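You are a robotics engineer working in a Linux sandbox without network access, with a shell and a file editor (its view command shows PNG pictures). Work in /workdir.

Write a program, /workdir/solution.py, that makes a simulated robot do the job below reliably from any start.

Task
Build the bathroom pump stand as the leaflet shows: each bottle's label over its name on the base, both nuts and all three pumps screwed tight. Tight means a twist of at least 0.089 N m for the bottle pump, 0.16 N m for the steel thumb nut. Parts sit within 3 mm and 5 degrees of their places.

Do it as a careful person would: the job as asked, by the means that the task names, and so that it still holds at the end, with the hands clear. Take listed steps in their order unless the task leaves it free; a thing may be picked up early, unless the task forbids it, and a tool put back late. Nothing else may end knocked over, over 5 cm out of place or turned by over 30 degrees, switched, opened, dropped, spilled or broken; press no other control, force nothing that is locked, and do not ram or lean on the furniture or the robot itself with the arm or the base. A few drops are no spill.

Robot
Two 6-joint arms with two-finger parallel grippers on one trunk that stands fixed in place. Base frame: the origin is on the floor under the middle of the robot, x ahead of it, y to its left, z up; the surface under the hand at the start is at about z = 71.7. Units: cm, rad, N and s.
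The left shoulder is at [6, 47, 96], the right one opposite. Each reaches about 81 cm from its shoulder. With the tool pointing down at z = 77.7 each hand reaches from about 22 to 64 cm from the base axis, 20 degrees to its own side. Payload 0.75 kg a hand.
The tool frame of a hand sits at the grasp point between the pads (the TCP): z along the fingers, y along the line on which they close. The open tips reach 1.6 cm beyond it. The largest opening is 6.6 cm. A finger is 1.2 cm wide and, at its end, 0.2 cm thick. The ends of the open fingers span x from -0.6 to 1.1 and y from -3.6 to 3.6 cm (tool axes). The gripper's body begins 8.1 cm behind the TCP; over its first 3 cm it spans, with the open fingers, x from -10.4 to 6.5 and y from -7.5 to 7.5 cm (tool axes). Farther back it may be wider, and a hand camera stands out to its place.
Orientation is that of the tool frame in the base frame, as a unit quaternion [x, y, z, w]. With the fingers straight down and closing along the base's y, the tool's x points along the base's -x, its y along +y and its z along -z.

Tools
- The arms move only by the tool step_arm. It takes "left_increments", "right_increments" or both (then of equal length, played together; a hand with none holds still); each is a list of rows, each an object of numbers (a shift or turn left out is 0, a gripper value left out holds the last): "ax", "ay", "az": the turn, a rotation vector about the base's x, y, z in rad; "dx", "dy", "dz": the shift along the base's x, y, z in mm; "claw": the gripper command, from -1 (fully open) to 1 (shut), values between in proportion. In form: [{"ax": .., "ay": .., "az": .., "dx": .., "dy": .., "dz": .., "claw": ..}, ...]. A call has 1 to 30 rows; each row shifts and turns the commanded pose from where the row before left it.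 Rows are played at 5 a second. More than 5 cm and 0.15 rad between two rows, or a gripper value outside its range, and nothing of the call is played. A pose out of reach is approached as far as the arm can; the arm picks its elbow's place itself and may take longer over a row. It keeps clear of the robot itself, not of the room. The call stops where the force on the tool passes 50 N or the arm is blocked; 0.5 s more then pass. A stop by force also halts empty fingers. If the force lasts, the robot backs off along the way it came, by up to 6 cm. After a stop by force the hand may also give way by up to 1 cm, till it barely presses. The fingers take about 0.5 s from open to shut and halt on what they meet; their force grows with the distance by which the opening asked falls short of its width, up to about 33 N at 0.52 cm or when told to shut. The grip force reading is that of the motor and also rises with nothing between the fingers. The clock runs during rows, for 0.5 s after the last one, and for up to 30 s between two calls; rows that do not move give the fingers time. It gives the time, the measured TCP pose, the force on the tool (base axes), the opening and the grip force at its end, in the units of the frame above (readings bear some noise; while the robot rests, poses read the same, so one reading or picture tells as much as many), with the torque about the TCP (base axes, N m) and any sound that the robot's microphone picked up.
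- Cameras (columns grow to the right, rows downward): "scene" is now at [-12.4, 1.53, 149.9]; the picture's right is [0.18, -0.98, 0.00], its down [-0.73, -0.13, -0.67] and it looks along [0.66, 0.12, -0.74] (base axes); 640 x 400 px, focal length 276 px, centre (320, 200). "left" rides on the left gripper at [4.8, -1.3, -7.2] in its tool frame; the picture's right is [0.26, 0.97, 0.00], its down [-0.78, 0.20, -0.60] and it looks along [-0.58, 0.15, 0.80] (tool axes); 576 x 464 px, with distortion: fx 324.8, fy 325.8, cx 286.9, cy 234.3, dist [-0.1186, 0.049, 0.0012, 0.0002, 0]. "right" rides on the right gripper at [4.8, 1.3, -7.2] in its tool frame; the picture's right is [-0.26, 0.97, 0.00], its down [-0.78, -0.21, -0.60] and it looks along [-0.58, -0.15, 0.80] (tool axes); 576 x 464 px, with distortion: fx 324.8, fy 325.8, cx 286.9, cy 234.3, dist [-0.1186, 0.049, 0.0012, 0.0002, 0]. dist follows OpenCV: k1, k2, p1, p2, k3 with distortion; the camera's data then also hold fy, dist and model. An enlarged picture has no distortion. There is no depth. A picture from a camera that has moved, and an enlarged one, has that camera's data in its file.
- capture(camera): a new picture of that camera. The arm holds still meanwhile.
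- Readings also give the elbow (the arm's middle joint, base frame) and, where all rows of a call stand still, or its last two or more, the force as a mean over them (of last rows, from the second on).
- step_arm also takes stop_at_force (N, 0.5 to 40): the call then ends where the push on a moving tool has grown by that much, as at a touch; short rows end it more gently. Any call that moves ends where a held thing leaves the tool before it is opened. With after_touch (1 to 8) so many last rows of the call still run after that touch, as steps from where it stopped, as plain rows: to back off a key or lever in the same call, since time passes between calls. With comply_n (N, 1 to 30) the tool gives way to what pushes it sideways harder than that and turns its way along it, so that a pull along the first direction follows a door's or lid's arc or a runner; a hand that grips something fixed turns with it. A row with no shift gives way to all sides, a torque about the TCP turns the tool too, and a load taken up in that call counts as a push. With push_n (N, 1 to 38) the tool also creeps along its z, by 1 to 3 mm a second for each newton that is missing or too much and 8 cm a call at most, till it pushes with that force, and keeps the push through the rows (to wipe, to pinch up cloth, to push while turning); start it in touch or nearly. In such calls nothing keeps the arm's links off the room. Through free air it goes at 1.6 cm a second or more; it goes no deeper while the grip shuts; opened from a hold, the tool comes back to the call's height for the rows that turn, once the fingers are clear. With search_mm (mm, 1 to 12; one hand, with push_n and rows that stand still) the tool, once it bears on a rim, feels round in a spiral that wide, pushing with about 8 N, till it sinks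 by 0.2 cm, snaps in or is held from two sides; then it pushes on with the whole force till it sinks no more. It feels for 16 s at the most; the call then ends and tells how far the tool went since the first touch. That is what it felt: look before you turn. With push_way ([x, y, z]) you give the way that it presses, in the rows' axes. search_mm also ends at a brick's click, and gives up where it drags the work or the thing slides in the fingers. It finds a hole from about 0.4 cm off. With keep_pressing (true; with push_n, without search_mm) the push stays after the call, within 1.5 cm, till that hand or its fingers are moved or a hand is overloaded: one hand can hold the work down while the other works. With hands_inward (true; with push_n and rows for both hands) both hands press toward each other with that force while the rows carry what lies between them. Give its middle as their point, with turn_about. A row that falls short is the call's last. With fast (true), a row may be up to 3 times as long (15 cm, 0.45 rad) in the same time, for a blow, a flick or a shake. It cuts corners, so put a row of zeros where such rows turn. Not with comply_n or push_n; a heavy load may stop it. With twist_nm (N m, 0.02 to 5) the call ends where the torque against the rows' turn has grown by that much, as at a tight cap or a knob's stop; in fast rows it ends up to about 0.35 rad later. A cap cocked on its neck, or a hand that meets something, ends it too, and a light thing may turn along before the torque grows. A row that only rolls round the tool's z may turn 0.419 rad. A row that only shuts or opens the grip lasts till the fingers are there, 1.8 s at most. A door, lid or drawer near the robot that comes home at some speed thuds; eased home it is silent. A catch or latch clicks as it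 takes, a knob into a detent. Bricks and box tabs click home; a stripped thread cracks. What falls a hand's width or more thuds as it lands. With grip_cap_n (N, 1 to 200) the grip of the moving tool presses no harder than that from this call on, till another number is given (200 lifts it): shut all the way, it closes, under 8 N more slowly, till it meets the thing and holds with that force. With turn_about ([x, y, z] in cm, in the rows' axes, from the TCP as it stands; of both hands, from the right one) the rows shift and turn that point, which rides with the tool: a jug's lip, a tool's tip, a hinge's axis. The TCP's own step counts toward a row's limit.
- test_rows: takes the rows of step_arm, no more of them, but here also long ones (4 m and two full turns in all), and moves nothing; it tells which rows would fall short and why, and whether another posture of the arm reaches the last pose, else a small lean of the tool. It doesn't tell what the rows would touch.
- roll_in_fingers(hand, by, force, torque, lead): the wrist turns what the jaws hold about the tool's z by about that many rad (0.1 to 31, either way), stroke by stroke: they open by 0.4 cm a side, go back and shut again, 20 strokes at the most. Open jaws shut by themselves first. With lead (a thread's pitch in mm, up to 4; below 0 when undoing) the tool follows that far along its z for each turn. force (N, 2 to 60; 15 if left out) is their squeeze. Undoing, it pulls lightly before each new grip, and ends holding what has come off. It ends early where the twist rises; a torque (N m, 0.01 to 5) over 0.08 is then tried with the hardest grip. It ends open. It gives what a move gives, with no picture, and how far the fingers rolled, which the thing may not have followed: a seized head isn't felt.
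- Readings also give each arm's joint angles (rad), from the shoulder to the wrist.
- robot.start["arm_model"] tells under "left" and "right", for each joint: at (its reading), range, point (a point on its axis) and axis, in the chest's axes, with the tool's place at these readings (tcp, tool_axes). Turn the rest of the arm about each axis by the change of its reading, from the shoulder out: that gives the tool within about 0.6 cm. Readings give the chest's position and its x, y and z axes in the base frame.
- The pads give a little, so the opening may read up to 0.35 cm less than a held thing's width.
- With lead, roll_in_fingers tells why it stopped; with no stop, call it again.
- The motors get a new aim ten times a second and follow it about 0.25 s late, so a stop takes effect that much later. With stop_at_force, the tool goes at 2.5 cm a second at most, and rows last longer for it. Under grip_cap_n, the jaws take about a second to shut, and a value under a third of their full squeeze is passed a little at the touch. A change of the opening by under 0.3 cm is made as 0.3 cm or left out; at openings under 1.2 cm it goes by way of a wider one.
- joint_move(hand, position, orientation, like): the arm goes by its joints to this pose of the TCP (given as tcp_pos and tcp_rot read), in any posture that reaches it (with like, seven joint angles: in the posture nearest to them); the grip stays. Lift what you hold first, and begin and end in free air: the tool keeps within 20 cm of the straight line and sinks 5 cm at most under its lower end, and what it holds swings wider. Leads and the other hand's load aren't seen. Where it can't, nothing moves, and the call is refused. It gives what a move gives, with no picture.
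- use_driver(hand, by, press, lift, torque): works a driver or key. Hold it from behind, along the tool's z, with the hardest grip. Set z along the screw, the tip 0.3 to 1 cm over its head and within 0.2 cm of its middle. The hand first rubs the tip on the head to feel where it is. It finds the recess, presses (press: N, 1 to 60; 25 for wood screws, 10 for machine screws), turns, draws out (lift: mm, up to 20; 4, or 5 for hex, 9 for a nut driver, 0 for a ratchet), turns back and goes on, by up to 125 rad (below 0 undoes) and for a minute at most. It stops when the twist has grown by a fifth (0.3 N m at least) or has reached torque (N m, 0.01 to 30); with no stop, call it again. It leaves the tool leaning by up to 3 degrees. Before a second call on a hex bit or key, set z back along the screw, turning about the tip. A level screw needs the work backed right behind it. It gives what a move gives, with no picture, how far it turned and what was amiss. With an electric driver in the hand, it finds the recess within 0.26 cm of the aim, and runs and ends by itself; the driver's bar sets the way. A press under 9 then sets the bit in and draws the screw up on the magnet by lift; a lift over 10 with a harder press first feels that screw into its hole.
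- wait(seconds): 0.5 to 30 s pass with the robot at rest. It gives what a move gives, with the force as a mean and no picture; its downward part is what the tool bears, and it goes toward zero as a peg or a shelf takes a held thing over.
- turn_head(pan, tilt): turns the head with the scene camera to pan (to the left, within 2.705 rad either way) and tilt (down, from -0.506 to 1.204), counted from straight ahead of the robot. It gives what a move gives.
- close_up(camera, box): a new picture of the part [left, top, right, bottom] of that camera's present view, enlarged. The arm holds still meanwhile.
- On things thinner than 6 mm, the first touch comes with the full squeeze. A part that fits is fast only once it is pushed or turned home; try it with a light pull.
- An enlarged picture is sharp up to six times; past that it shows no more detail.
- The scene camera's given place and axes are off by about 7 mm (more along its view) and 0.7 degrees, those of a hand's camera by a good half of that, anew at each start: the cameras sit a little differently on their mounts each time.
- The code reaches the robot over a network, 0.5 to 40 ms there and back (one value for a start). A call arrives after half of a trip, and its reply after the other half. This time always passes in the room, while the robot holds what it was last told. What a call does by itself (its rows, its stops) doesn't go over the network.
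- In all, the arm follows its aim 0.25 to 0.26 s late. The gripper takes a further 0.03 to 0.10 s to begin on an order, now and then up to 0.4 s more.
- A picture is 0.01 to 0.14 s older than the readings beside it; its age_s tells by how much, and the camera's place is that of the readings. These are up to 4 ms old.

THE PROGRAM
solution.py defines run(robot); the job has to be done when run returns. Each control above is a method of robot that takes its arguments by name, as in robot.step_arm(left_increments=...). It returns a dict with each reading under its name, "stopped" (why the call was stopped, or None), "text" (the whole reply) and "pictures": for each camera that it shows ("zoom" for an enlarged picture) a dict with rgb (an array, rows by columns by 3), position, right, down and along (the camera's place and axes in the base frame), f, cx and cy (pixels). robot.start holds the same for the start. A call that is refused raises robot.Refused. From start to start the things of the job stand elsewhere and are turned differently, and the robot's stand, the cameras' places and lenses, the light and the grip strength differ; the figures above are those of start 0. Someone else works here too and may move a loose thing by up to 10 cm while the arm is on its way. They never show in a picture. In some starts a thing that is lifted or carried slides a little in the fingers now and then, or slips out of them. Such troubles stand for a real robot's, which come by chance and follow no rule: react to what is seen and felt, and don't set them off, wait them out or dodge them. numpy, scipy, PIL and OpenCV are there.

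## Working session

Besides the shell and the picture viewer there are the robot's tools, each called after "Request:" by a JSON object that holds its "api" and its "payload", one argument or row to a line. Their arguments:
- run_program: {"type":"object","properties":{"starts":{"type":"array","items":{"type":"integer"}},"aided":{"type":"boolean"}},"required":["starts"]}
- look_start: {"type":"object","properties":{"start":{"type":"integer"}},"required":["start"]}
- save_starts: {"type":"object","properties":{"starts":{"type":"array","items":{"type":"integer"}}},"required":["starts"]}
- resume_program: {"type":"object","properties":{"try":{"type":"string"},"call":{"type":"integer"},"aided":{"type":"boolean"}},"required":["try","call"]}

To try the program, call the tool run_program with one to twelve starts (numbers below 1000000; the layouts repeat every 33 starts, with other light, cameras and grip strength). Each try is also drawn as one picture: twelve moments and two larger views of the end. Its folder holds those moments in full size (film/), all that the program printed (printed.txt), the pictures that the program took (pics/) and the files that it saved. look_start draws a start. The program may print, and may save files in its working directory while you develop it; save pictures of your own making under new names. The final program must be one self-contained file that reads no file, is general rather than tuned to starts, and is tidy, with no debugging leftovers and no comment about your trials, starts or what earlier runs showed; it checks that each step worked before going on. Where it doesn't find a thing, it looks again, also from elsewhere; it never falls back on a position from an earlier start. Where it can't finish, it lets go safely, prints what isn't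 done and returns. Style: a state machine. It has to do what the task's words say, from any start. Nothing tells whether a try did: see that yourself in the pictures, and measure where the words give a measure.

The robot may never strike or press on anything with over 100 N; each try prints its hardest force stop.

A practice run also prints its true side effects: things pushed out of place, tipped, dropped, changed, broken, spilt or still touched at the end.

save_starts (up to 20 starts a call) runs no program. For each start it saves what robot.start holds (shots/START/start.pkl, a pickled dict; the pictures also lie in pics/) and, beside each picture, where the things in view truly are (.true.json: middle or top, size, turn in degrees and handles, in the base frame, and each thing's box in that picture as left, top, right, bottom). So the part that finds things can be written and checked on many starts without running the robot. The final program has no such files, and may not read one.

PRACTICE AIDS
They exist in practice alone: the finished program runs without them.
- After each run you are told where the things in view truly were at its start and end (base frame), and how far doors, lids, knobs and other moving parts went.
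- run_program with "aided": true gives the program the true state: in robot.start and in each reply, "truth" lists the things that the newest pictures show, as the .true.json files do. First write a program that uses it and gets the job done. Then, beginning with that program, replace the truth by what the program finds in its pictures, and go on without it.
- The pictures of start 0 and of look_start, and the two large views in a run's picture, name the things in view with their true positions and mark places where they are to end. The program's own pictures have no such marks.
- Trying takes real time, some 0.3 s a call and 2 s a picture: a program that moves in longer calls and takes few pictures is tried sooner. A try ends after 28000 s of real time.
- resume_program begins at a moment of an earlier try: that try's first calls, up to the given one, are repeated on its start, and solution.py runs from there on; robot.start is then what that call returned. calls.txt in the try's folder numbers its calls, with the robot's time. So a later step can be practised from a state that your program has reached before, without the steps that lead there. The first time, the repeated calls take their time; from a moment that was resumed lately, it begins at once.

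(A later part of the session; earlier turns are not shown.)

```bash
cd /workdir && cat src/h_eyes.py
```

```text
class Driver:
    """Moves the arms along planned ways, one at a time while the other is parked."""

    PADS, LEEWAY = shift(PAD_X / 2, 0, 1), np.array([0.04, 0.04, 0.11, 0.025, 0.025, 0.025])

    def __init__(self, rig, planner):
        self.rig, self.planner = rig, planner

    @staticmethod
    def pass_through(arm, tool, offsets):
        """Goes straight from one shift of this tool pose to the next."""
        corners, path = [arm.tool] + [pose(offset) @ tool for offset in offsets], []
        for a, b in zip(corners, corners[1:]):
            path += path[-1:] + arm.line(a, b, np.clip(norm(b[:3, 3] - a[:3, 3]) / 4, 0.6, 1.8))
        arm.follow(path)

    def get_clear(self, arm):
        obstacles = self.planner.world.solids(arm.load and arm.load.thing)
        if self.planner.room(arm, arm.q, arm.opening, obstacles, load=arm.load) < 0.6 * FREE:
            self.pass_through(arm, arm.tool, self.planner.escape(arm) or [3 * unit(UP - arm.tool[:3, 2])])

    def park(self, arm):
        if np.abs(arm.q - PARK).max() > 0.2:
            self._travel(arm, PARK)

    def travel(self, arm, q):
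        for other in self.rig.arms:
            if other is not arm:
                self.park(other)
        self._travel(arm, q)

    def _travel(self, arm, q):
        self.get_clear(arm)
        postures = q is not None and (self.planner.travel(arm, q) or self.planner.travel(arm, q, 1.8))
        if not postures:
            raise Mishap("the arm finds no free way")
        arm.glide(postures)

    def reach(self, arm, tool, way):
        """Leads the open hand in along its way, to this tool pose."""
        near = unit(way[0]) * min(2.5, norm(way[0]))
        if norm(way[0]) > 3.5:
            self.pass_through(arm, tool, [near])
        arm.steer(self.PADS, pose(near) @ tool @ self.PADS, self.LEEWAY * (1, 1, 3, 1, 1, 1), 0.18, 3)
        arm.follow(arm.line(arm.tool, pose(0.04 * near) @ tool, 0.7), free=False)
        short = norm(arm.tool[:3, 3] - tool[:3, 3])
        arm.take_stock()
        if short > 0.6:
            arm.follow(arm.line(arm.tool, nudged(arm.tool, 0.6 / short * difference(tool, arm.tool)), 0.3), free=False)
            if norm(arm.tool[:3, 3] - tool[:3, 3]) > short - 0.2:
                arm.forget_command()
                raise Mishap("the fingers have met something")
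            arm.take_stock()
        arm.steer(self.PADS, tool @ self.PADS, self.LEEWAY, 0.1, 4)


# ---------------------------------------------------------------------------------------------
# Looking for things and at them
# ---------------------------------------------------------------------------------------------

def warmth(colours):
    """How much more red than blue these colours are."""
    colours = np.asarray(colours)
    return np.median((colours[:, 0] - colours[:, 2]) / (colours[:, 0] + colours[:, 2] + 10))


def lettering(view, face, others):
    """How strongly a bottle's face shows lines of print, or None if the view doesn't show it well."""
    x, z = np.meshgrid(np.linspace(-1.55, 1.55, 40), np.linspace(8.0, 3.6, 56))
    points = put(face, np.stack([x, np.full_like(x, -BOTTLE_HALF), z], -1))
    if unit(points[28, 20] - view.eye) @ face[:3, 1] < 0.3 or not view.shows(points[::5, ::13].reshape(-1, 3), others).all():
        return None
    light = cv2.blur(np.log(view.sample(view.project(points)).sum(2) + 30), (7, 1))
    return np.sqrt(np.mean(cv2.morphologyEx(light, cv2.MORPH_BLACKHAT, np.ones((11, 1))) ** 2))


def spout_turn(where, views, others):
    """The pump's pose turned about its axis to where the views show the spout."""
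    def evidence(guess):
        total = 0
        for view in views:
            _, pixels, normal, tone = view.outline(SPOUT, guess, others)
            core = put(guess, spaced((0, -1.5, SPOUT_Z), (0, -2.7, SPOUT_Z), 0.3))
            total += 3 * np.sum(np.subtract(view.look_up(core, others, view.dark), 0.8))
            if len(pixels):
                reach = int(0.13 * view.f / norm(view.eye - guess[:3, 3])) + 1
                total += np.sum(view.find_edges(pixels, normal, tone - 1, reach)[1] - 0.25)
        return total

    return max((where @ turn for turn in turned(EYE, 2 * PI, 0.09)), key=evidence)


class Eyes:
    """Takes pictures, and keeps the world up to date with what they show."""

    def __init__(self, rig, world, driver):
        self.rig, self.world, self.driver, self.planner = rig, world, driver, driver.planner
        self.lenses = rig.robot.start["pictures"]
        self.scene_reading, self.scene_error = camera_pose(self.lenses["scene"]), EYE
        self.overview, self.refuted, self.stand_seen, self.drift = None, [], None, None

    def turn_head(self, tilt):
        self.rig.call("turn_head", pan=0.0, tilt=tilt)
        self.scene_reading = camera_pose(self.rig.call("capture", camera="scene")["pictures"]["scene"])

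    def _enlarge(self, name, middle, share):
        size = np.array(self.lenses[name]["rgb"].shape[1::-1])
        low = np.clip(middle - share * size / 2, 0, (1 - share) * size)
        box = np.r_[low, np.minimum(low + share * size, size)].tolist()
        return self.rig.call("close_up", camera=name, box=box)["pictures"]["zoom"]

    def _picture(self, name, camera, points, margin):
        """A picture that shows these points as large as is of use."""
        whole = View(self.lenses[name], camera)
        pixels, scale = np.clip(whole.project(points), 0, whole.size), whole.f / norm(points.mean(0) - whole.eye)
        share = ((np.ptp(pixels, axis=0) + 2 * margin * scale) / whole.size).max()
        return self._enlarge(name, (pixels.min(0) + pixels.max(0)) / 2, min(1.0, max(share, scale / 45, 1 / 6)))

    def _arms(self):
        """The arms' solids, which hide things from the scene camera."""
        return [solid for arm in self.rig.arms for solid in
                arm.parts(arm.q, arm.opening) + [FOREARM_SOLID.at(arm.frames(arm.q)[0] @ turn_y(0.2))]]

    def hand(self, arm, points, margin=2.5):
        camera = arm.camera(arm.q)
        return View(self._picture(arm.side, camera, points, margin), camera, arm.parts(arm.q, arm.opening)[:1])

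    def scene(self, points, margin=2.5):
        camera = self.scene_reading @ self.scene_error
        return View(self._picture("scene", camera, points, margin), camera, self._arms())

    def survey(self):
        """One fine picture of the whole table, put together from enlarged parts."""
        whole = View(self.lenses["scene"], self.scene_reading @ self.scene_error)
        pixels = whole.project(box_corners((*ZONE[0], self.world.table), (*ZONE[1], self.world.table + 14)))
        low, high = np.clip([pixels.min(0), pixels.max(0)], 0, whole.size)
        share = whole.f / 900
        tile = share * whole.size
        columns, rows = (spaced([a + t / 2], [b - t / 2], 0.85 * t)[:, 0] for a, b, t in zip(low, high, tile))
        parts = [self._enlarge("scene", np.array([x, y]), share) for y in rows for x in columns]
        self.overview = View(stitch(parts), whole.camera, self._arms())
        return self.overview

    def look_at(self, points, distance, others, wish, arms=None, margin=2.5, room=3.0):
        """Brings a hand's camera to where it sees these points; gives its view, or None."""
        for arm in arms or sorted(self.rig.arms, key=lambda a: norm(a.shoulder - points.mean(0))):
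            q = self.planner.viewpoint(arm, points, distance, others, wish, room)
            if q is not None:
                self.driver.travel(arm, q)
                return self.hand(arm, points, margin)
        return None

    def _search(self, thing, rests, views, zone, count=8, demand=1.0):
        """Fits the thing wherever the views suggest it; gives the credible poses, the best first."""
        kind, world = thing.kind, self.world
        shape, members = world.stand() if thing is world.base else (kind.sketch, [thing])
        others = world.solids(*members, *(world.mounted if thing is world.base else []))
        rivals = [t for t in world.things if t.solid and t not in members and t.slot is None
                  and {t.kind.name, kind.name} != {"nut", "pump"}]
        twins, found = [t for t in rivals if t.kind is kind and thing in world.pumps], []
        charts = [Chart(view, zone, world.table, others) for view in views]
        fits = [(score, Fit(shape, where, views, kind.spread(where), 0.5, others))
                for score, where in candidates(CREASED_BOTTLE if shape is BOTTLE else shape, rests, charts, count)]
        for rank, (score, fit) in enumerate(sorted(fits, key=lambda pair: -pair[0] - pair[1].quality)):
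            if rank < 3 and fit.quality > 0.3:
                fit = refitted(fit, shape, views, kind.spread(fit.pose), others)
            shown = fit.count / max(1, sum(len(shape.outline(fit.pose, view.camera)[0]) for view in views))
            solid = shape.solid.at(fit.pose)
            if (fit.quality > demand * kind.quality + 0.2 * max(0, 0.7 - shown) and shown > 0.3
                    and not any(solid.clashes(t.solid) for t in rivals)
                    and not any(solid.hides(t.solid.cores, views[0].eye).mean() > 0.45 for t in twins)
                    and not any(old is kind and norm(difference(fit.pose, where)) < 1.5 for old, where in self.refuted)):
                found.append((score + fit.quality, fit.pose))
        return [where for _, where in sorted(found, key=lambda pair: -pair[0])]

    def _adopt(self, thing, where):
        """Takes a newly found pose; what looks alike from both sides keeps about its last heading."""
        if thing.last_pose is not None and thing.kind.name in ("base", "holder"):
            where = max((where, where @ turn_z(PI)), key=lambda m: np.sum(m[:3, :3] * thing.last_pose[:3, :3]))
        thing.set_pose(where)
        if thing is self.world.base:
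            self.stand_seen = levelled(where)
            self.world.move(thing, self.stand_seen)
        if thing is self.world.plate and abs(where[2, 3] - self.world.table - REST_HEIGHT) < 0.7:
            self.world.rest = REST.solid.at(where @ shift(z=-REST_HEIGHT))

    def find(self, view, things, zone=ZONE):
        """Searches a view for those of these things that are lost; at last a weak likeness does for large ones."""
        small = [t for t in things if t in self.world.nuts + self.world.pumps]
        large = [t for t in things if t not in small]
        for group, demand, sought in ((0, 1, large), (1, 1, large), (0, 0.8, large), (0, 1, small), (1, 1, small)):
            failed, lost = set(), [t for t in sought if t.pose is None and group < len(t.kind.rests)]
            while any(t.kind not in failed for t in lost):
                thing = next(t for t in lost if t.kind not in failed)
                found = self._search(thing, thing.kind.rests[group], [view], zone, demand=demand)
                lost.remove(thing)
                if found:
                    self._adopt(thing, found[0])
                    failed.clear()
                else:
                    failed.add(thing.kind)
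                    lost.append(thing)

    def review(self):
        """Looks over the table: drops what is no longer there, finds what is lost, notes where it is bare."""
        world, view = self.world, self.survey()
        if world.base.solid and not self._track_stand(view):
            world.base.lose()
        held = [arm.load.thing for arm in self.rig.arms if arm.load]
        for thing in [t for t in [world.holder, world.leaflet] + world.loose if t.solid and t not in held]:
            shape = thing.kind.sketch
            fit = Fit(shape, thing.pose, [view], (0.4, 0.4, 0.1, 0.02, 0.02, 0.03), 0.7, world.solids(thing))
            if fit.count > 0.5 * len(shape.outline(thing.pose, view.camera)[0]):
                if fit.quality < 0.6 * thing.kind.quality or norm(difference(fit.pose, thing.pose)) > 1.0:
                    thing.lose()
        self.find(view, world.things)
        points = world.grid + UP * world.table
        shown = view.shows(points, world.solids())
        world.unseen = np.where(view.shows(points + UP, world.solids()), 0.1, 1.0)
        if world.base.solid:
            tints = view.look_up(points[shown]) + 1
            tints /= tints.sum(1, keepdims=True)
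            near = norm(points[shown] - world.base.pose[:3, 3], axis=1).argsort()[:250]
            world.bare[shown] |= norm(tints - np.median(tints[near], 0), axis=1) < 0.025

    def explore(self, thing):
        """Looks with a hand's camera where a lost thing is most likely to be hidden."""
        world = self.world
        points, solids = world.grid + UP * (world.table + 1), world.solids()
        anchor = next((t.last_pose[:3, 3] for t in (thing, world.holder, world.base) if t.last_pose is not None),
                      points.mean(0))
        outside = np.min([solid.distance(points) for solid in solids], 0) > 0.3
        weight = world.unseen * outside * np.exp(-norm(points - anchor, axis=1) / 14)
        heaps = cv2.GaussianBlur(weight.reshape(world.grid_shape), (0, 0), 2.5).ravel()
        middle = points[(heaps * weight ** 0.2).argmax()]
        wanted = norm(points - middle, axis=1) < 9
        wanted &= weight > 0.3 * weight[wanted].max()
        world.unseen[wanted] *= 0.4
        view = self.look_at(points[wanted], 33, solids, lambda toward, _: 2 * (1 - toward[..., 2]), margin=12)
        if view:
            world.unseen[view.shows(points, solids, 40) & (norm(points - middle, axis=1) < 14)] *= 0.1
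            self.find(view, world.things, (middle[:2] - 20, middle[:2] + 20))

    def _locate(self, thing, views):
        """Finds the exact pose of a thing that is near where it was thought; tells whether it is there."""
        kind, others = thing.kind, self.world.solids(thing)
        spread = LOOSE if self.world.on_stand(thing.pose) else kind.spread(thing.pose)
        fits = [Fit(kind.sketch, thing.pose, views, spread, 0.8, others)]
        for rests in kind.rests:
            if max(fit.quality for fit in fits) > kind.quality + 0.12:
                break
            found = self._search(thing, rests, views[:2], (thing.pose[:2, 3] - 6, thing.pose[:2, 3] + 6), 4, 0.85)
            found.sort(key=lambda where: norm(where[:3, 3] - thing.pose[:3, 3]) // 2.5)
            fits += [Fit(kind.sketch, where, views, kind.spread(where), 0.3, others) for where in found[:1]]
        fit = max(fits, key=lambda f: f.quality)
        if fit.quality < 0.85 * kind.quality:
            return False
        if kind.name == "pump":
            fit = Fit(PUMP, spout_turn(fit.pose, views, others), views, LOOSE, 0.2, others)
        self._adopt(thing, fit.pose)
        return True

    def _read_label(self, bottle, views):
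        """Turns the bottle's pose to its label; gives the faces that are still in question."""
        faces, others = [bottle.pose @ turn for turn in turned(EYE, 2 * PI, PI / 2)], self.world.solids(bottle)
        band = np.vstack([put(face, [(x, -BOTTLE_HALF, z) for x in (-1.2, 0, 1.2) for z in (9.3, 10.2)]) for face in faces])
        colours = [colour for view in views for colour in view.look_up(band, self.world.solids())]
        bottle.warmth = warmth(colours) if colours else bottle.warmth
        readings = [[mark for mark in (lettering(view, face, others) for view in views) if mark is not None] for face in faces]
        marks = np.array([np.mean(reading) if reading else np.nan for reading in readings])
        open_faces = [face for face, mark in zip(faces, marks) if not mark < 0.025]
        if np.nan_to_num(marks).max() > 0.045 or not np.isnan(marks).any():
            open_faces = [faces[np.nanargmax(marks)]]
        bottle.set_pose(open_faces[0])
        bottle.front_known = len(open_faces) == 1
        return [] if bottle.front_known else open_faces

    def examine(self, thing):
        """Looks at a thing closely from two or more sides, and loses it if it isn't there."""
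        world, views = self.world, []
        faces = [thing.pose @ turn for turn in turned(EYE, 2 * PI, PI / 2)] if thing in world.bottles else []

        def wish(toward, _):
            cost = 1.5 * np.abs(toward[..., 2] - 0.85)
            for earlier in views:
                apart = norm(toward - unit(earlier.eye - thing.solid.points.mean(0)), axis=-1)
                cost = cost + 7 * np.clip(1 - apart / 0.7, 0, 1)
            return cost - sum(1.5 * (toward @ face[:3, 1] < -0.4) for face in faces)

        while len(views) < (5 if faces else 2):
            points = thing.solid.points[::len(thing.solid.points) // 40]
            view = self.look_at(points, thing.kind.distance, world.solids(thing), wish)
            views += [view] if view else []
            if (len(views) > 1 or not view) and not self._locate(thing, views or [self.scene(points)]):
                self.refuted.append((thing.kind, thing.pose))
                thing.lose()
                return
            if len(views) > 1 and thing in world.bottles:
                faces = self._read_label(thing, views)
            if not view:
                break
        thing.examined = True
        if world.holder.solid and thing is not world.holder:
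            self.adjust(world.holder, views, (0.4, 0.4, 0.2, 0.003, 0.003, 0.02), 60)

    def adjust(self, thing, views, spread, least=15):
        """Corrects a thing's pose a little; tells False if it should show in these views and doesn't."""
        fit = Fit(thing.kind.shape, thing.pose, views, spread, 0.5, self.world.solids(thing))
        if fit.count >= least and fit.quality > 0.8 * thing.kind.quality:
            self._adopt(thing, fit.pose)
            return True
        return fit.count < least

    def _track_stand(self, view):
        """Follows the stand in a view of the scene camera; tells False if it should show and doesn't."""
        shape, members = self.world.stand()
        others, fits = self.world.solids(*members), []
        last = shift(z=self.world.table - self.stand_seen[2, 3]) @ self.stand_seen
        for x, y in ((0, 0), (0.7, 0), (-0.7, 0), (0, 0.7), (0, -0.7)):
            fits.append(Fit(shape, last @ shift(x, y), [view], (1, 1, 0.003, 1e-4, 1e-4, 0.08), 0.6, others))
            if fits[0].count < 90:
                return True
            if fits[0].quality > 0.66:
                break
        fit = max(fits, key=lambda f: f.quality)
        if fit.quality > 0.48:
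            self._adopt(self.world.base, fit.pose)
        return fit.quality > 0.48

    def see_stand(self, arm, spot):
        """Finds where the stand is for this arm, above all at this spot; gives both cameras' views."""
        world, load = self.world, arm.load and arm.load.thing
        if load:
            world.move(load, arm.tool @ inv(arm.load.grasp.tool))
        if not (self.drift and self.drift.holds_for(arm)):
            self.drift = Drift(arm)
        points = FINISHED_STAND.at(world.base.pose).points
        far, near = self.scene(np.vstack([points, load.solid.points]) if load else points, 0.5), self.hand(arm, points, 20)
        if not self._track_stand(far):
            raise Mishap("the stand isn't where it was")
        seen, (shape, members) = self.stand_seen, world.stand()
        fit = Fit(shape, nudged(seen, self.drift.nudge), [near], (0.15, 0.15, 0.05, 0.002, 0.002, 0.006), 0.45,
                  world.solids(*members), spot)
        if fit.count > 15 and fit.quality > 0.5:
            self.drift.add(seen, fit, difference(fit.pose, seen), spot, (0.04, 0.04, 0.08, 0.01, 0.01, 0.004))
        if load:
            guess = seen @ inv(nudged(seen, self.drift.nudge)) @ load.pose
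            pivot = pose((guess @ arm.load.grasp.tool @ Driver.PADS)[:3, 3])
            fit = Fit(load.kind.shape, guess, [far], (0.2, 0.2, 0.03, 0.008, 0.008, 0.01), 0.45, world.solids(load), pivot)
            if fit.count > 15 and fit.quality > 0.6:
                self.drift.add(seen, fit, difference(load.pose, fit.pose), spot, (0.05, 0.05, 0.08, 0.03, 0.03, 0.004))
        world.move(world.base, nudged(seen, self.drift.nudge))
        far.camera = world.base.pose @ inv(seen) @ far.camera
        return [near, far]

    def _fit_mounted(self, thing, guess, views):
        """The pose of a part that should be on the stand, or None if it isn't there."""
        others = self.world.solids(thing)
        if thing in self.world.pumps:
            guess = Fit(PUMP_SKETCH, guess, views, (0.1, 0.1, 0.4, 0.02, 0.02, 0.001), 0.6, others).pose
            guess = spout_turn(guess, views, others)
        fit = Fit(thing.kind.shape, guess, views, (0.15, 0.15, 0.3, 0.03, 0.03, 0.08), 0.4, others)
        return fit.pose if fit.quality > 0.75 * thing.kind.quality else None

    def see_mounted(self, arm, thing):
        local = inv(self.world.base.pose) @ thing.pose
        views = self.see_stand(arm, thing.pose)
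        return self._fit_mounted(thing, self.world.base.pose @ local, views)

    def misplaced(self):
        """The mounted parts that the scene camera doesn't find in their places."""
        views = [self.scene(FINISHED_STAND.at(self.world.base.pose).points, 0.5)]
        seen = {thing: self._fit_mounted(thing, thing.pose, views) for thing in self.world.mounted}
        return [thing for thing, where in seen.items() if where is None or self.world.slot_at(thing, where) is None]

    def see_load(self, arm):
        """Finds how the thing in the hand sits in the fingers."""
        (thing, grasp, _), tool = arm.load, arm.tool
        if not arm.holds:
            raise Mishap(f"the {thing.name} has left the fingers")
        self.world.move(thing, tool @ inv(grasp.tool))
        kind, others, pads = thing.kind, self.world.solids(thing), tool @ Driver.PADS
        view, best = self.hand(arm, thing.solid.points, 1.0), None
        for slip, tilt in ((0, 0), (0.7, 0), (0, 0.15), (0, -0.15), (0.5, 0.3), (0.5, -0.3), (0, 0.5), (0, -0.5)):
            guess = shift(z=-slip) @ pads @ turn_y(tilt) @ inv(pads) @ thing.pose
            fit = Fit(kind.shape, guess, [view], (0.3, 0.1, 0.3, 0.02, 0.06, 0.03), 0.5, others, pads)
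            if best is None or fit.quality > max(best.quality + 0.12, 0.9 * kind.quality):
                best = fit
            if best.quality > kind.quality:
                break
        if best.quality < 0.55 * kind.quality:
            raise Mishap(f"the {thing.name} sits oddly in the fingers")
        if thing in self.world.pumps:
            fit = Fit(PUMP, best.pose, [self.scene(thing.solid.points)], (0.4, 0.4, 0.4, 0.015, 0.08, 0.015), 0.8,
                      others, pads)
            if fit.quality > 0.5 and fit.count > 35:
                best.pose = nudged(pads, difference(fit.pose, best.pose) * (0, 0, 0, 1, 1, 1)) @ inv(pads) @ best.pose
        self.world.move(thing, best.pose)
        arm.load = arm.load._replace(grasp=grasp._replace(tool=inv(thing.pose) @ tool))

    def calibrate(self):
        """Finds the errors of arms and cameras from sights of the base; tells whether they agree."""
        world, free = self.world, (3, 3, 3, 0.15, 0.15, 0.15)
        for arm in self.rig.arms:
            arm.set_errors(np.zeros(len(ERROR_SPREAD)))
        calibration, views = Calibration(self.rig.arms, levelled(world.base.pose)), []
        points, others = world.base.solid.points[::25], world.solids(world.base)
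        for arm in self.rig.arms:
            postures = []

            def wish(toward, joints):
                apart = [norm((joints - q) * (1.5, 1, 1, 1.2, 1, 0.5), axis=-1) for q in postures]
                return 6 * np.clip(0.68 - toward[..., 2], 0, 1) - 4 * np.min(apart + [0 * joints[..., 0] + 1.3], 0)

            while len(postures) < 12 and sum(sight[0] is arm for sight in calibration.sights) < 8:
                view = self.look_at(points, 36, others, wish, [arm], 5, 6)
                if not view:
                    return False
                postures.append(arm.q)
                zone = calibration.base[:2, 3] - 9, calibration.base[:2, 3] + 9
                rests = turned(pose(axes=calibration.base[:3, :3]) @ turn_z(-0.21), 0.45, 0.03)
                starts = [calibration.base] + [m for _, m in candidates(BASE, rests, [Chart(view, zone, world.table)], 3)]
                fit = max((Fit(BASE, start, [view], free, 1.3) for start in starts), key=lambda f: f.quality)
                if fit.quality > 0.55:
                    calibration.sights.append(calibration.sight(arm, arm.reading, view, fit))
                    views.append((view, fit.pose))
                    calibration.update()
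            self.driver.park(arm)
        fit = Fit(BASE, world.base.pose, [self.scene(points)], free, 0.5, others)
        if (len(views) < 12 or np.median(norm(calibration.misfits(), axis=1)) > 4 or fit.quality < 0.5
                or norm(np.cross(unit(fit.pose[:3, 3] - self.overview.eye), world.base.pose[:3, 3] - fit.pose[:3, 3])) > 0.3):
            return False
        self._correct_scene(fit, calibration.base)
        for thing in world.things:
            thing.lose()
        world.table, world.rest = calibration.base[2, 3], None
        self.stand_seen = calibration.base @ self._read_base(views)
        world.base.set_pose(self.stand_seen)
        return True

    def _correct_scene(self, fit, truth):
        """Corrects the scene camera's pose so that what it saw as this fit lies at its true pose."""
        camera = self.scene_reading @ self.scene_error
        slope = lever(camera, pose(fit.pose[:3, 3]))
        weight = 0.1 * slope.T @ fit.information
        prior = np.diag(1 / np.square([0.7, 0.7, 0.9, 0.012, 0.012, 0.012]))
        change = np.linalg.solve(weight @ slope + prior, weight @ difference(truth, fit.pose))
        self.scene_error = inv(self.scene_reading) @ nudged(camera, change)

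    def _read_base(self, views):
        """Reads the coloured names, which lie in the pockets' back halves; gives the turn to the base's front."""
        def tint(x, y):
            strip = spaced((x - 1.7, y, POCKET_FLOOR + 0.05), (x + 1.7, y, POCKET_FLOOR + 0.05), 0.3)
            return warmth([colour for view, where in views
                           for colour in view.look_up(put(where, strip), [BASE.solid.at(where)])] or [np.ones(3)])

        places = np.array([-POCKET_PITCH, 0, POCKET_PITCH])
        tints = {side: [tint(side * x, side * 1.5) for x in places] for side in (1, -1)}
        side = max(tints, key=lambda key: np.ptp(tints[key]))
        self.world.pockets = list(places[np.argsort(tints[side])])
        return turn_z(0 if side == 1 else PI)
```

```bash
cd /workdir && cat src/e_arm.py src/f_world.py
```

```text
# ---------------------------------------------------------------------------------------------
# The arms
# ---------------------------------------------------------------------------------------------

UPPER_ARM, FOREARM, HAND_LENGTH = np.array([5.955, 0.0, 30.0]), 30.0, 19.976
JOINT_LOW = np.array([-1.6, -1.3, 0.4, -2.8, 0.22, -2.95])
JOINT_HIGH = np.array([1.9, 1.19, 2.8, 2.8, 2.12, 2.95])
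SAG = np.array([0.0, 0.009, 0.012, 0.04, 0.04, 0.0])
FRICTION = np.array([0.005, 0.009, 0.009, 0.0015, 0.0, 0.005])
FLEX = rad([0.0, 0.08, 0.33, 1.0, 0.6, 0.0])
# An arm's errors: its joints' offsets, its camera's place, its mounting, and how much it flexes.
ERROR_SPREAD = np.r_[0.02, 0.012, 0.012, 0.05, 0.05, 0.05, 0.3, 0.3, 0.6, 0.005, 0.005, 0.005,
                     0.4, 0.4, 0.3, 0.005, 0.005, 0.3]
FULL_OPENING = 6.6


def weight_on_joints(q):
    """How strongly the arm's own weight turns each joint."""
    pitch = q[1] + q[2]
    s, c = np.sin(pitch), np.cos(pitch)
    elbow = s + 0.2 * (s * np.cos(q[4]) + c * np.cos(q[3]) * np.sin(q[4]))
    return np.array([0, 1.35 * np.sin(q[1] + 0.196) + elbow, elbow, -0.2 * s * np.sin(q[3]) * np.sin(q[4]),
                     0.2 * (c * np.sin(q[4]) + s * np.cos(q[3]) * np.cos(q[4])), 0])


class Kinematics:
    """One arm's geometry, and the errors between its readings and where it truly is."""

    def __init__(self, side, start):
        self.side, self.sign = side, -1 if side == "left" else 1
        self.shoulder = np.round(start["chest position"], 1) + (6, -47 * self.sign, 0)
        self.mount = inv(self.tool_reading(start)) @ camera_pose(start["pictures"][side])
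        self.set_errors(np.zeros(len(ERROR_SPREAD)))

    def set_errors(self, errors):
        self.errors = errors
        self.root = pose(self.shoulder) @ from_vector(np.r_[errors[12:17], 0])
        self.camera_mount = self.mount @ from_vector(errors[6:12])

    def tool_reading(self, reply):
        axes = Rotation.from_quat(reply[self.side + "_tcp_rot"]).as_matrix()
        return pose(reply[self.side + "_tcp_pos"], axes)

    def frames(self, q, root=None):
        """The poses of shoulder, elbow, wrist and tool."""
        upper = (self.root if root is None else root) @ turn_z(self.sign * q[0]) @ turn_y(q[1])
        elbow = upper @ pose(UPPER_ARM) @ turn_y(q[2])
        wrist = elbow @ shift(z=FOREARM) @ turn_z(self.sign * q[3]) @ turn_y(q[4])
        return upper, elbow, wrist, wrist @ turn_z(self.sign * q[5]) @ shift(z=HAND_LENGTH)

    def forward(self, q):
        return self.frames(q)[3]

    def nominal(self, reading):
        """The tool's pose as the robot itself reckons it."""
        return self.frames(reading, pose(self.shoulder))[3]

    def jacobian(self, q):
        """The tool's nudge for a turn of each joint."""
        upper, elbow, wrist, tool = self.frames(q)
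        axes = np.array([self.sign * UP, upper[:3, 1], elbow[:3, 1], self.sign * elbow[:3, 2], wrist[:3, 1],
                         self.sign * wrist[:3, 2]])
        places = np.array([m[:3, 3] for m in (upper, upper, elbow, wrist, wrist, wrist)])
        return np.c_[np.cross(axes, tool[:3, 3] - places), axes].T

    def joint_reading(self, reply):
        """The joint angles that agree best with all readings of a reply."""
        q = np.delete(reply[self.side + "_joint angles"], 2)
        trust = np.array([0.05, 0.05, 0.05, 0.6, 0.6, 0.6])
        slope = trust[:, None] * self.jacobian(q)
        gap = trust * difference(self.tool_reading(reply), self.nominal(q))
        return q + np.linalg.solve(slope.T @ slope + np.eye(6), slope.T @ gap)

    def inverse(self, tool):
        """The joint angles for one tool pose or many, elbow up and wrist bent forward; NaN if too far."""
        tool = inv(self.root) @ tool
        x, y, z = np.moveaxis(tool[..., :3, 3] - HAND_LENGTH * tool[..., :3, 2], -1, 0)
        length, bend = norm(UPPER_ARM), np.arctan2(UPPER_ARM[0], UPPER_ARM[2])
        cosine = (x * x + y * y + z * z - length ** 2 - FOREARM ** 2) / (2 * length * FOREARM)
        elbow, waist = np.arccos(np.where(np.abs(cosine) < 1, cosine, np.nan)), np.arctan2(y, x)
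        lean = np.arctan2(np.hypot(x, y), z) - np.arctan2(FOREARM * np.sin(elbow), length + FOREARM * cosine)
        cw, sw, cp, sp = (f(angle)[..., None] for angle in (waist, lean + elbow) for f in (np.cos, np.sin))
        outward, w1 = cw * tool[..., 0, :3] + sw * tool[..., 1, :3], cw * tool[..., 1, :3] - sw * tool[..., 0, :3]
        w0, w2 = cp * outward - sp * tool[..., 2, :3], sp * outward + cp * tool[..., 2, :3]
        return np.stack([self.sign * waist, lean - bend, elbow + bend, self.sign * np.arctan2(w1[..., 2], w0[..., 2]),
                         np.arccos(np.clip(w2[..., 2], -1, 1)), self.sign * np.arctan2(w2[..., 1], -w2[..., 0])], -1)

    def offsets(self, reading):
        return self.errors[:6] + FLEX * (1 + self.errors[17]) * weight_on_joints(reading)

    def true_joints(self, reading):
        return reading + self.offsets(reading)

    def reading_for(self, q):
        return q - self.offsets(q - self.errors[:6])

    def camera(self, q):
        return self.forward(q) @ self.camera_mount

    def slack(self, q):
        """How far each joint is from the end of its range, and the hand's back from the forearm."""
        reading = q - self.errors[:6]
        bend, roll = q[..., 4:5], q[..., 5:]
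        folded = 10.4 * np.sin(bend) * -np.cos(roll) - 8.9 * np.cos(bend)
        return np.concatenate([np.minimum(reading - JOINT_LOW, JOINT_HIGH - reading), (12.4 - folded) / 6], -1)

    def strain(self, q):
        """The cost of postures: infinite where a joint has no play left."""
        slack = np.nan_to_num(self.slack(q), nan=-1.0)
        cost = (np.clip(1 - slack / 0.25, 0, 1) ** 2).sum(-1) + np.abs(q) @ (0, 0, 0, 0.2, 0, 0.05)
        return np.where(slack.min(-1) > 0.03, cost, np.inf)

    def solve(self, tool):
        """The true joint angles for a tool pose within the joints' ranges, or None."""
        q = self.inverse(tool)
        return q if (self.slack(q) > 0).all() else None


class Mishap(Exception):
    """A step didn't go as planned."""


class Arm(Kinematics):
    """Moves one arm along joint paths, making up for its sag and friction."""

    def __init__(self, rig, side):
        super().__init__(side, rig.reply)
        self.rig, self.load, self.idle_torque = rig, None, None
        self.forget_command()

    @property
    def reading(self):
        return self.joint_reading(self.rig.reply)

    @property
    def q(self):
        return self.true_joints(self.reading)

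    @property
    def tool(self):
        return self.forward(self.q)

    @property
    def opening(self):
        return self.rig.reply[self.side + "_gripper_width"]

    @property
    def holds(self):
        return self.load is not None and self.opening > max(0.06, 0.6 * self.load.grasp.width - 0.15)

    def forget_command(self):
        """Takes the command from the readings, after the robot has set it by itself."""
        self.goal, self.bias = self.reading, np.zeros(6)
        self.aim = self.goal - SAG * weight_on_joints(self.goal)

    def take_stock(self):
        """With nothing touching the hand, learns how far the joints rest from their goal."""
        bias = self.bias + self.goal - self.reading
        if norm(self.jacobian(self.goal)[:3] @ bias) > 2.2:
            self.forget_command()
            raise Mishap("the hand is held back")
        self.goal, self.bias = self.reading, bias

    def rows(self, path, fast=False):
        rows, (longest, widest) = [], (14.0, 0.43) if fast else (4.7, 0.14)
        for q in path:
            goal = self.reading_for(q)
            step = goal - self.goal
            slack = np.sign(step) * (np.abs(step) > 2e-4) * FRICTION
            aim = goal - SAG * weight_on_joints(goal) + slack + self.bias
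            change = difference(self.nominal(aim), self.nominal(self.aim))
            count = int(max(norm(change[:3]) / longest, norm(change[3:]) / widest)) + 1
            tools = [self.nominal(a) for a in np.linspace(self.aim, aim, count + 1)]
            for before, after in zip(tools, tools[1:]):
                numbers = difference(after, before) * (10, 10, 10, 1, 1, 1)
                rows.append(dict(zip(("dx", "dy", "dz", "ax", "ay", "az"), numbers.tolist())))
            self.goal, self.aim = goal, aim
        return rows

    def play(self, rows, **options):
        for first in range(0, len(rows), 30):
            reply = self.rig.call("step_arm", **{self.side + "_increments": rows[first:first + 30]}, **options)
            if reply["stopped"] or "out of reach" in reply["text"]:
                self.forget_command()
                raise Mishap(reply["stopped"] or "out of reach")

    def follow(self, path, free=True, fast=False, rest=1, **options):
        """Runs through a list of true joint angles; free tells that nothing touches the hand."""
        if fast:
            options["fast"] = True
        self.play(self.rows(path, fast) + [{"dx": 0.0}] * rest, **options)
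        if free:
            self.take_stock()

    def sweep(self, a, b, length=4.0, angle=0.13):
        """Joint angles from a (left out) to b, so close that the tool moves little between them."""
        tools = [self.forward(q) for q in np.linspace(a, b, 5)]
        changes = np.array([difference(m, n) for m, n in zip(tools, tools[1:])])
        count = int(4 * max(norm(changes[:, :3], axis=1).max() / length, norm(changes[:, 3:], axis=1).max() / angle))
        return list(np.linspace(a, b, count + 2)[1:])

    def glide(self, postures):
        """Moves swiftly through these postures, easing off at each."""
        path = []
        for a, b in zip(postures, postures[1:]):
            count = len(self.sweep(a, b, 6.0 if self.load else 8.0, 0.28 if self.load else 0.38)) + 2
            pace = np.minimum(np.minimum(np.arange(count), np.arange(count)[::-1]) + 1, 3)
            path += list(a + np.outer(np.cumsum(pace) / pace.sum(), b - a))
        self.follow(path, fast=True)

    def line(self, a, b, length=1.0):
        """Joint angles that take the tool straight from pose a (left out) to b."""
        change = difference(b, a)
        count = int(max(norm(change[:3]) / length, norm(change[3:]) / 0.1)) + 1
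        path = [self.solve(nudged(a, change * k / count)) for k in range(1, count + 1)]
        if any(q is None for q in path) or not np.abs(np.diff([self.inverse(a)] + path, axis=0)).max() < 0.6:
            raise Mishap("the arm has no straight way to its aim")
        return path

    def go_straight(self, tool, length=1.0, free=True):
        self.follow(self.line(self.tool, tool, length), free)

    def fine_step(self, q, held, target, leeway):
        """Joint angles near q that bring the frame held in the hand to its target.

        The waist and the elbow stick and slip, so they are left out where the leeway (a nudge)
        allows it.
        """
        for joints in ([3, 4], [3, 4, 5], [1, 3, 4], [1, 3, 4, 5], [0, 1, 3, 4, 5], list(range(6))):
            result = q.copy()
            for _ in range(3):
                tool = self.forward(result)
                slope = self.jacobian(result)
                slope[:3] += np.cross(slope[3:].T, tool[:3, :3] @ held[:3, 3]).T
                miss = difference(target, tool @ held)
                result[joints] += np.linalg.lstsq(slope[:, joints] / leeway[:, None], miss / leeway)[0]
            if (np.abs(difference(target, self.forward(result) @ held)) < leeway).all():
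                break
        if np.abs(result - q).max() > 0.5:
            raise Mishap("the arm has no way to its aim")
        return result

    def steer(self, held, target, leeway, tolerance, tries=6):
        """In free air, corrects the arm till the held frame is sideways within the tolerance."""
        for _ in range(tries):
            miss = difference(target, self.tool @ held)
            if norm(miss[:2]) < tolerance and (np.abs(miss[2:]) < leeway[2:]).all():
                return
            step = self.fine_step(self.q, held, target, leeway) - self.q
            step[4] *= 0.5 if abs(step[4]) < 0.006 else 1
            self.follow(self.sweep(self.q, self.q + step, 1.2))

    def press(self, held, target, leeway, length=0.4):
        """Leads the held frame toward a target that it may not get to; gives where it got."""
        start = self.true_joints(self.goal)
        self.follow(self.sweep(start, self.fine_step(start, held, target, leeway), length), free=False)
        return self.tool @ held

    def set_opening(self, width, **options):
        self.play([{"claw": float(np.clip(1 - 2 * width / FULL_OPENING, -1, 1))}], **options)

    def twist(self, held, angle):
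        """Turns the held frame clockwise about its z axis; gives the torque that then acts against it."""
        q = self.true_joints(self.goal)
        start = self.forward(q) @ held
        targets = np.array([start @ turn_z(-step) for step in np.linspace(0, angle, int(abs(angle) / 0.41) + 2)[1:]])
        path = self.inverse(targets @ inv(held))
        if not (self.slack(path) > -0.07).all():
            raise Mishap("the hand can't turn that far")
        if abs(held[2, 2]) > 0.998:
            leeway = np.array([0.01, 0.01, 0.1, 0.06, 0.06, 0.01])
            path = [self.fine_step(np.r_[q[:3], exact[3:]], held, target, leeway) for exact, target in zip(path, targets)]
        self.follow(path, free=False, fast=True, rest=0)
        return -np.dot(self.rig.reply[self.side + "_wrist_torque"], self.tool_reading(self.rig.reply)[:3, 2])

    def feel_idling(self):
        """In free air, learns the torque that the wrist reads from its own friction."""
        way = np.sign(self.q[5]) * self.sign
        self.idle_torque = np.mean([abs(self.twist(turn_x(PI), way * angle)) for angle in [-0.1] * 4 + [0.1] * 4])

    def parts(self, q, opening):
        """The solids of fingers, palm and forearm."""
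        _, elbow, _, tool = self.frames(q)
        return [fingers_solid(round(opening, 1)).at(tool), PALM.at(tool), FOREARM_SOLID.at(elbow)]


class Rig:
    """The robot, its last readings and its two arms."""

    def __init__(self, robot):
        self.robot, self.reply = robot, robot.start
        self.arms = [Arm(self, "left"), Arm(self, "right")]

    def call(self, name, **arguments):
        reply = getattr(self.robot, name)(**arguments)
        if "left_tcp_pos" in reply:
            self.reply = reply
        return reply


class Calibration:
    """Finds the errors of both arms, and the base's pose, from hand-camera sights of the base."""

    BASE_SPREAD = np.array([1.5, 1.5, 1.5, 0.03])
    SIGHT_FLOOR = np.diag(np.square([0.03, 0.03, 0.03, 0.0015, 0.0015, 0.0015]))

    def __init__(self, arms, base):
        self.arms, self.first_base, self.base = list(arms), base, base
        self.sights, self.state = [], np.zeros(4 + 2 * len(ERROR_SPREAD))

    def sight(self, arm, reading, view, fit):
        """A fit as the base's pose in the camera, with the matrix that weighs its error."""
        axes = np.kron(np.eye(2), fit.pose[:3, :3])
        covariance = 4 * np.linalg.inv(axes.T @ fit.information @ axes + 0.1 * np.eye(6)) + self.SIGHT_FLOOR
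        weight = np.linalg.cholesky(np.linalg.inv(covariance)).T
        return arm, reading, inv(view.camera) @ fit.pose, weight

    def _adopt(self, state):
        x, y, z, yaw = state[:4] * self.BASE_SPREAD
        self.state, self.base = state, nudged(self.first_base, np.array([x, y, z, 0, 0, yaw]))
        for arm, errors in zip(self.arms, state[4:].reshape(2, -1)):
            arm.set_errors(errors * ERROR_SPREAD)

    def misfits(self):
        return np.array([weight @ to_vector(inv(arm.camera(arm.true_joints(reading)) @ seen) @ self.base)
                         for arm, reading, seen, weight in self.sights])

    def update(self):
        def residuals(state):
            self._adopt(state)
            misfits = self.misfits()
            return np.r_[(misfits / (1 + (misfits ** 2).sum(1, keepdims=True) / 16) ** 0.4).ravel(), state]

        self._adopt(least_squares(residuals, self.state, method="lm", xtol=1e-4, ftol=1e-4).x)


# ---------------------------------------------------------------------------------------------
# What is known about the things on the table
# ---------------------------------------------------------------------------------------------

ZONE = ((19, -64), (82, 70))
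SEAT, NUT_SEAT, NUT_TRAVEL, PUMP_SEAT, PUMP_TRAVEL = 0.8, POST_TOP + PLATE_THICKNESS, 0.62, 12.85, 0.8
FINISHED_STAND = Solid.around([box_corners((-12.8, -3.35, 0), (12.8, 3.35, POCKET_FLOOR)),
                               box_corners((-12.8, -2.6, 0), (12.8, 2.6, 14)),
                               box_corners((-7.8, -3, 14), (7.8, 1.5, PUMP_SEAT + PUMP_TOP))], 1.0)
UPRIGHT, LOOSE = (0.6, 0.6, 0.2, 0.01, 0.01, 0.1), (0.6, 0.6, 0.6, 0.15, 0.15, 0.15)


def pump_lying(height, lean=0.0):
    return shift(z=height) @ turn_y(PI / 2 + lean) @ shift(z=-0.8) @ turn_z(PI)


class Kind:
    """A sort of thing: how it looks and how it may rest on the table.

    rests holds groups of resting poses, the likeliest first. A fit counts from the given quality
    on, and the thing is looked at from the given distance.
    """

    def __init__(self, name, shape, quality, distance, *rests, sketch=None):
        self.name, self.shape, self.sketch = name, shape, sketch or shape
        self.quality, self.distance, self.rests = quality, distance, rests

    def spread(self, where):
        """How far a pose found by the search may be off."""
        return LOOSE if self.name == "pump" or (self.name == "bottle" and where[2, 2] < 0.99) else UPRIGHT


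EYE = np.eye(4)
KINDS = {kind.name: kind for kind in (
    Kind("leaflet", LEAFLET, 0.68, 45, turned(turn_z(-2.7), 2.3, 0.025)),
    Kind("holder", HOLDER, 0.62, 40,
         turned(EYE, PI, 0.06) + turned(shift(z=11.25) @ turn_y(PI / 2) @ shift(z=-5.35), 2 * PI, 0.1),
         turned(shift(z=4.47) @ turn_x(1.76), 2 * PI, 0.06) + turned(shift(z=10.7) @ turn_x(PI), PI, 0.06)),
    Kind("base", BASE, 0.6, 36, turned(EYE, PI, 0.045)),
    Kind("plate", PLATE, 0.7, 34, turned(shift(z=REST_HEIGHT), PI, 0.045), turned(EYE, PI, 0.045)),
    Kind("bottle", BOTTLE, 0.62, 28, turned(EYE, PI / 2, 0.17),
         [rest for height, lean in ((2.3, 0), (3.8, 0.3), (3.8, -0.2))
          for rest in turned(shift(z=height) @ turn_y(PI / 2 + lean) @ shift(z=-6), 2 * PI, 0.09)]),
    Kind("nut", NUT, 0.74, 21, [EYE], [shift(z=0.6)]),
    Kind("pump", PUMP, 0.58, 27, [rest for height in (1.42, 2.05) for rest in turned(pump_lying(height), 2 * PI, 0.05)],
         [rest for height, lean in ((2.8, 0), (1.5, 0.15), (1.9, -0.15), (2.9, 0.17), (2.6, -0.2))
          for rest in turned(pump_lying(height, lean), 2 * PI, 0.06)], sketch=PUMP_SKETCH))}


class Thing:
    """A thing on the table. Its pose is None while it is lost; slot is its pose on the base."""

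    def __init__(self, kind, name=None):
        self.kind, self.name = KINDS[kind], name or kind
        self.last_pose, self.warmth, self.moves, self.twisted = None, 0.0, 0, 0.0
        self.lose()

    def lose(self):
        self.pose, self.solid = None, None
        self.doubt()

    def doubt(self):
        """Keeps no more of what is known about the thing than roughly where it is."""
        self.slot, self.examined, self.tight = None, False, False
        self.front_known = self.kind.name != "bottle"

    def set_pose(self, where):
        self.pose, self.last_pose, self.solid = where, where, self.kind.shape.solid.at(where)

    @property
    def done(self):
        return self.slot is not None and (self.tight or self.kind.name in ("bottle", "plate"))


class World:
    def __init__(self, shoulder_height):
        self.table, self.deck, self.rest = 72.0, DECK.at(shift(z=shoulder_height)), None
        self.leaflet, self.holder, self.base, self.plate = (Thing(n) for n in ("leaflet", "holder", "base", "plate"))
        self.bottles = [Thing("bottle", name + " bottle") for name in ("body wash", "conditioner", "shampoo")]
        self.nuts, self.pumps = [Thing("nut") for _ in range(2)], [Thing("pump") for _ in range(3)]
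        self.steps = [self.bottles, [self.plate], self.nuts, self.pumps]
        self.parts = sum(self.steps, [])
        self.things = [self.leaflet, self.holder, self.base] + self.parts
        self.pockets, self.holder_home = [POCKET_PITCH, 0, -POCKET_PITCH], None
        xs, ys = (np.arange(low + 2, high, 2.0) for low, high in zip(*ZONE))
        self.grid, self.grid_shape = np.array(list(itertools.product(xs, ys, [0.0]))), (len(xs), len(ys))
        self.unseen, self.bare = np.ones(len(self.grid)), np.zeros(len(self.grid), bool)

    def solids(self, *left_out):
        left_out += tuple(self.riders()) if self.holder in left_out else ()
        things = [t.solid for t in self.things if t.solid and t not in left_out]
        return things + [self.deck] + ([self.rest] if self.rest else [])

    @property
    def mounted(self):
        return [t for t in self.parts if t.slot is not None]

    @property
    def loose(self):
        return [t for t in self.parts if t.slot is None and t.solid]

    @property
    def holder_away(self):
        if self.holder_home is None or self.holder.pose is None:
            return self.holder_home is not None
        return norm(difference(self.holder.pose, self.holder_home) * (1, 1, 1, 10, 10, 10)) > 2.5

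    def riders(self):
        """The small parts that lie in the holder and go where it goes."""
        small = [t for t in self.nuts + self.pumps if t.solid and self.holder.solid]
        return [t for t in small
                if (np.abs(put(inv(self.holder.pose) @ t.pose, (0, 0, 0.8)) - 5 * UP) < (10.5, 4.6, 4.2)).all()]

    def body(self, thing):
        """The solid that moves with a thing, in its own frame."""
        if thing is not self.holder:
            return thing.kind.shape.solid
        pieces = [put(inv(thing.pose) @ t.pose, piece) for t in self.riders() for piece in t.kind.shape.pieces]
        return Solid.around(HOLDER.pieces + pieces, HOLDER.step)

    def move(self, thing, where):
        """Moves a thing together with what is on it."""
        for rider in self.riders() if thing is self.holder else []:
            rider.set_pose(where @ inv(thing.pose) @ rider.pose)
        for part in self.mounted if thing is self.base else []:
            part.set_pose(where @ part.slot)
        thing.set_pose(where)

    def mount(self, thing, slot):
        thing.slot, thing.examined = slot, True
        thing.set_pose(self.base.pose @ slot)

    @contextlib.contextmanager
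    def supposing(self, moved=(), gone=(), finished=False):
        """Within this, some things are moved or gone, and the stand may be as good as finished."""
        saved = [dict(vars(t)) for t in self.things]
        for thing, where in moved:
            self.move(thing, where)
        for thing in gone:
            thing.solid = None
        if finished:
            self.base.solid = FINISHED_STAND.at(self.base.pose)
        try:
            yield
        finally:
            for thing, state in zip(self.things, saved):
                vars(thing).update(state)

    def stand(self):
        """The shape of the base with the bottles and the plate that are on it, and those things."""
        members = [t for t in self.mounted if t.kind.name in ("bottle", "plate")]
        return Shape.joined([(BASE, EYE)] + [(t.kind.shape, t.slot) for t in members]), members + [self.base]

    def slots(self, thing):
        """The poses, in the base's frame, in which this thing may be let go, with a cost for each."""
        if thing is self.holder:
            return [inv(self.base.pose) @ (thing.pose if self.holder_home is None else self.holder_home)], [0]
        if thing in self.bottles:
            return [shift(self.pockets[self.bottles.index(thing)], 0, SEAT)], [0]
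        if thing is self.plate:
            return [shift(z=POST_TOP) @ turn_z(yaw) for yaw in (0, PI)], [0, 0]
        if thing in self.nuts:
            places, z = (-POST_X, POST_X), NUT_SEAT + NUT_TRAVEL
        else:
            places, z = self.pockets, PUMP_SEAT + PUMP_TRAVEL
        taken = [t.slot[0, 3] for t in self.mounted if t.kind is thing.kind and t is not thing]
        slots = [shift(x, 0, z) @ turn for x in places if all(abs(x - other) > 1 for other in taken)
                 for turn in turned(EYE, 2 * PI, PI / 12)]
        return slots, [0.08 * abs(slot[0, 3]) for slot in slots]

    def slot_at(self, thing, where):
        """The slot in which a thing seen at this pose sits, or None."""
        local = inv(self.base.pose) @ where
        for slot in self.slots(thing)[0]:
            if thing in self.nuts + self.pumps:
                height = np.clip(local[2, 3], NUT_SEAT if thing in self.nuts else PUMP_SEAT, slot[2, 3])
                slot = shift(slot[0, 3], 0, height) @ turn_z(heading(local[:3, 0]))
            if (np.abs(difference(local, slot)) < (0.3, 0.3, 0.35, 0.09, 0.09, 0.08)).all():
                return slot
        return None

    def on_stand(self, where):
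        """Tells whether a thing at this pose stands in the base or sits on it."""
        x, y, z = put(inv(self.base.pose), where[:3, 3])
        return abs(x) < POST_X + 1 and abs(y) < 1 and z > 0.3 and where[2, 2] > 0.95

    def spots(self, thing):
        """The poses on bare table in which this thing may be put down, with a cost for each."""
        rests = [pump_lying(COLLAR_RADIUS) @ shift(z=2) if thing in self.pumps else EYE]
        if thing in self.bottles and thing.pose[2, 2] < 0.7:
            sides = [shift(z=BOTTLE_HALF) @ turn_y(PI / 2) @ shift(z=-7) @ turn for turn in turned(EYE, 2 * PI, PI / 2)]
            rests.append(max(sides, key=lambda side: side[2, :3] @ thing.pose[2, :3]))
        if thing is self.holder:
            rests = [pose((0, 0, thing.pose[2, 3] - thing.solid.low[2]), thing.pose[:3, :3])]
        turns = [turn for rest in rests for turn in turned(rest, 2 * PI, 2 * PI if thing in self.nuts else PI / 6)]
        body, others = self.body(thing), self.solids(thing)
        outlines = [body.at(turn).points[::len(body.points) // 50] for turn in turns]
        vacated = thing.solid.distance(self.grid + UP * (self.table + 0.3)) < 2.5
        bare = cv2.erode((self.bare | vacated).reshape(self.grid_shape).astype(np.uint8), np.ones((3, 3)))
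        poses, costs = [], []
        for x, y in itertools.product(np.arange(25, 62, 4), np.arange(-60, 58, 4)):
            for turn, outline in zip(turns, outlines):
                points = outline + (x, y, self.table)
                cells = np.round((points - self.grid[0])[:, :2] / 2).astype(int)
                if (cells >= 0).all() and (cells < bare.shape).all() and bare[tuple(cells.T)].all():
                    low, high = points.min(0) - 6, points.max(0) + 6
                    gap = min([6] + [o.distance(points).min() for o in others if (high > o.low).all() and (low < o.high).all()])
                    if gap > 2:
                        poses.append(shift(x, y, self.table) @ turn)
                        costs.append(0.3 * (6 - gap) + 0.015 * norm(poses[-1][:3, 3] - self.base.pose[:3, 3]))
        return poses, costs
```

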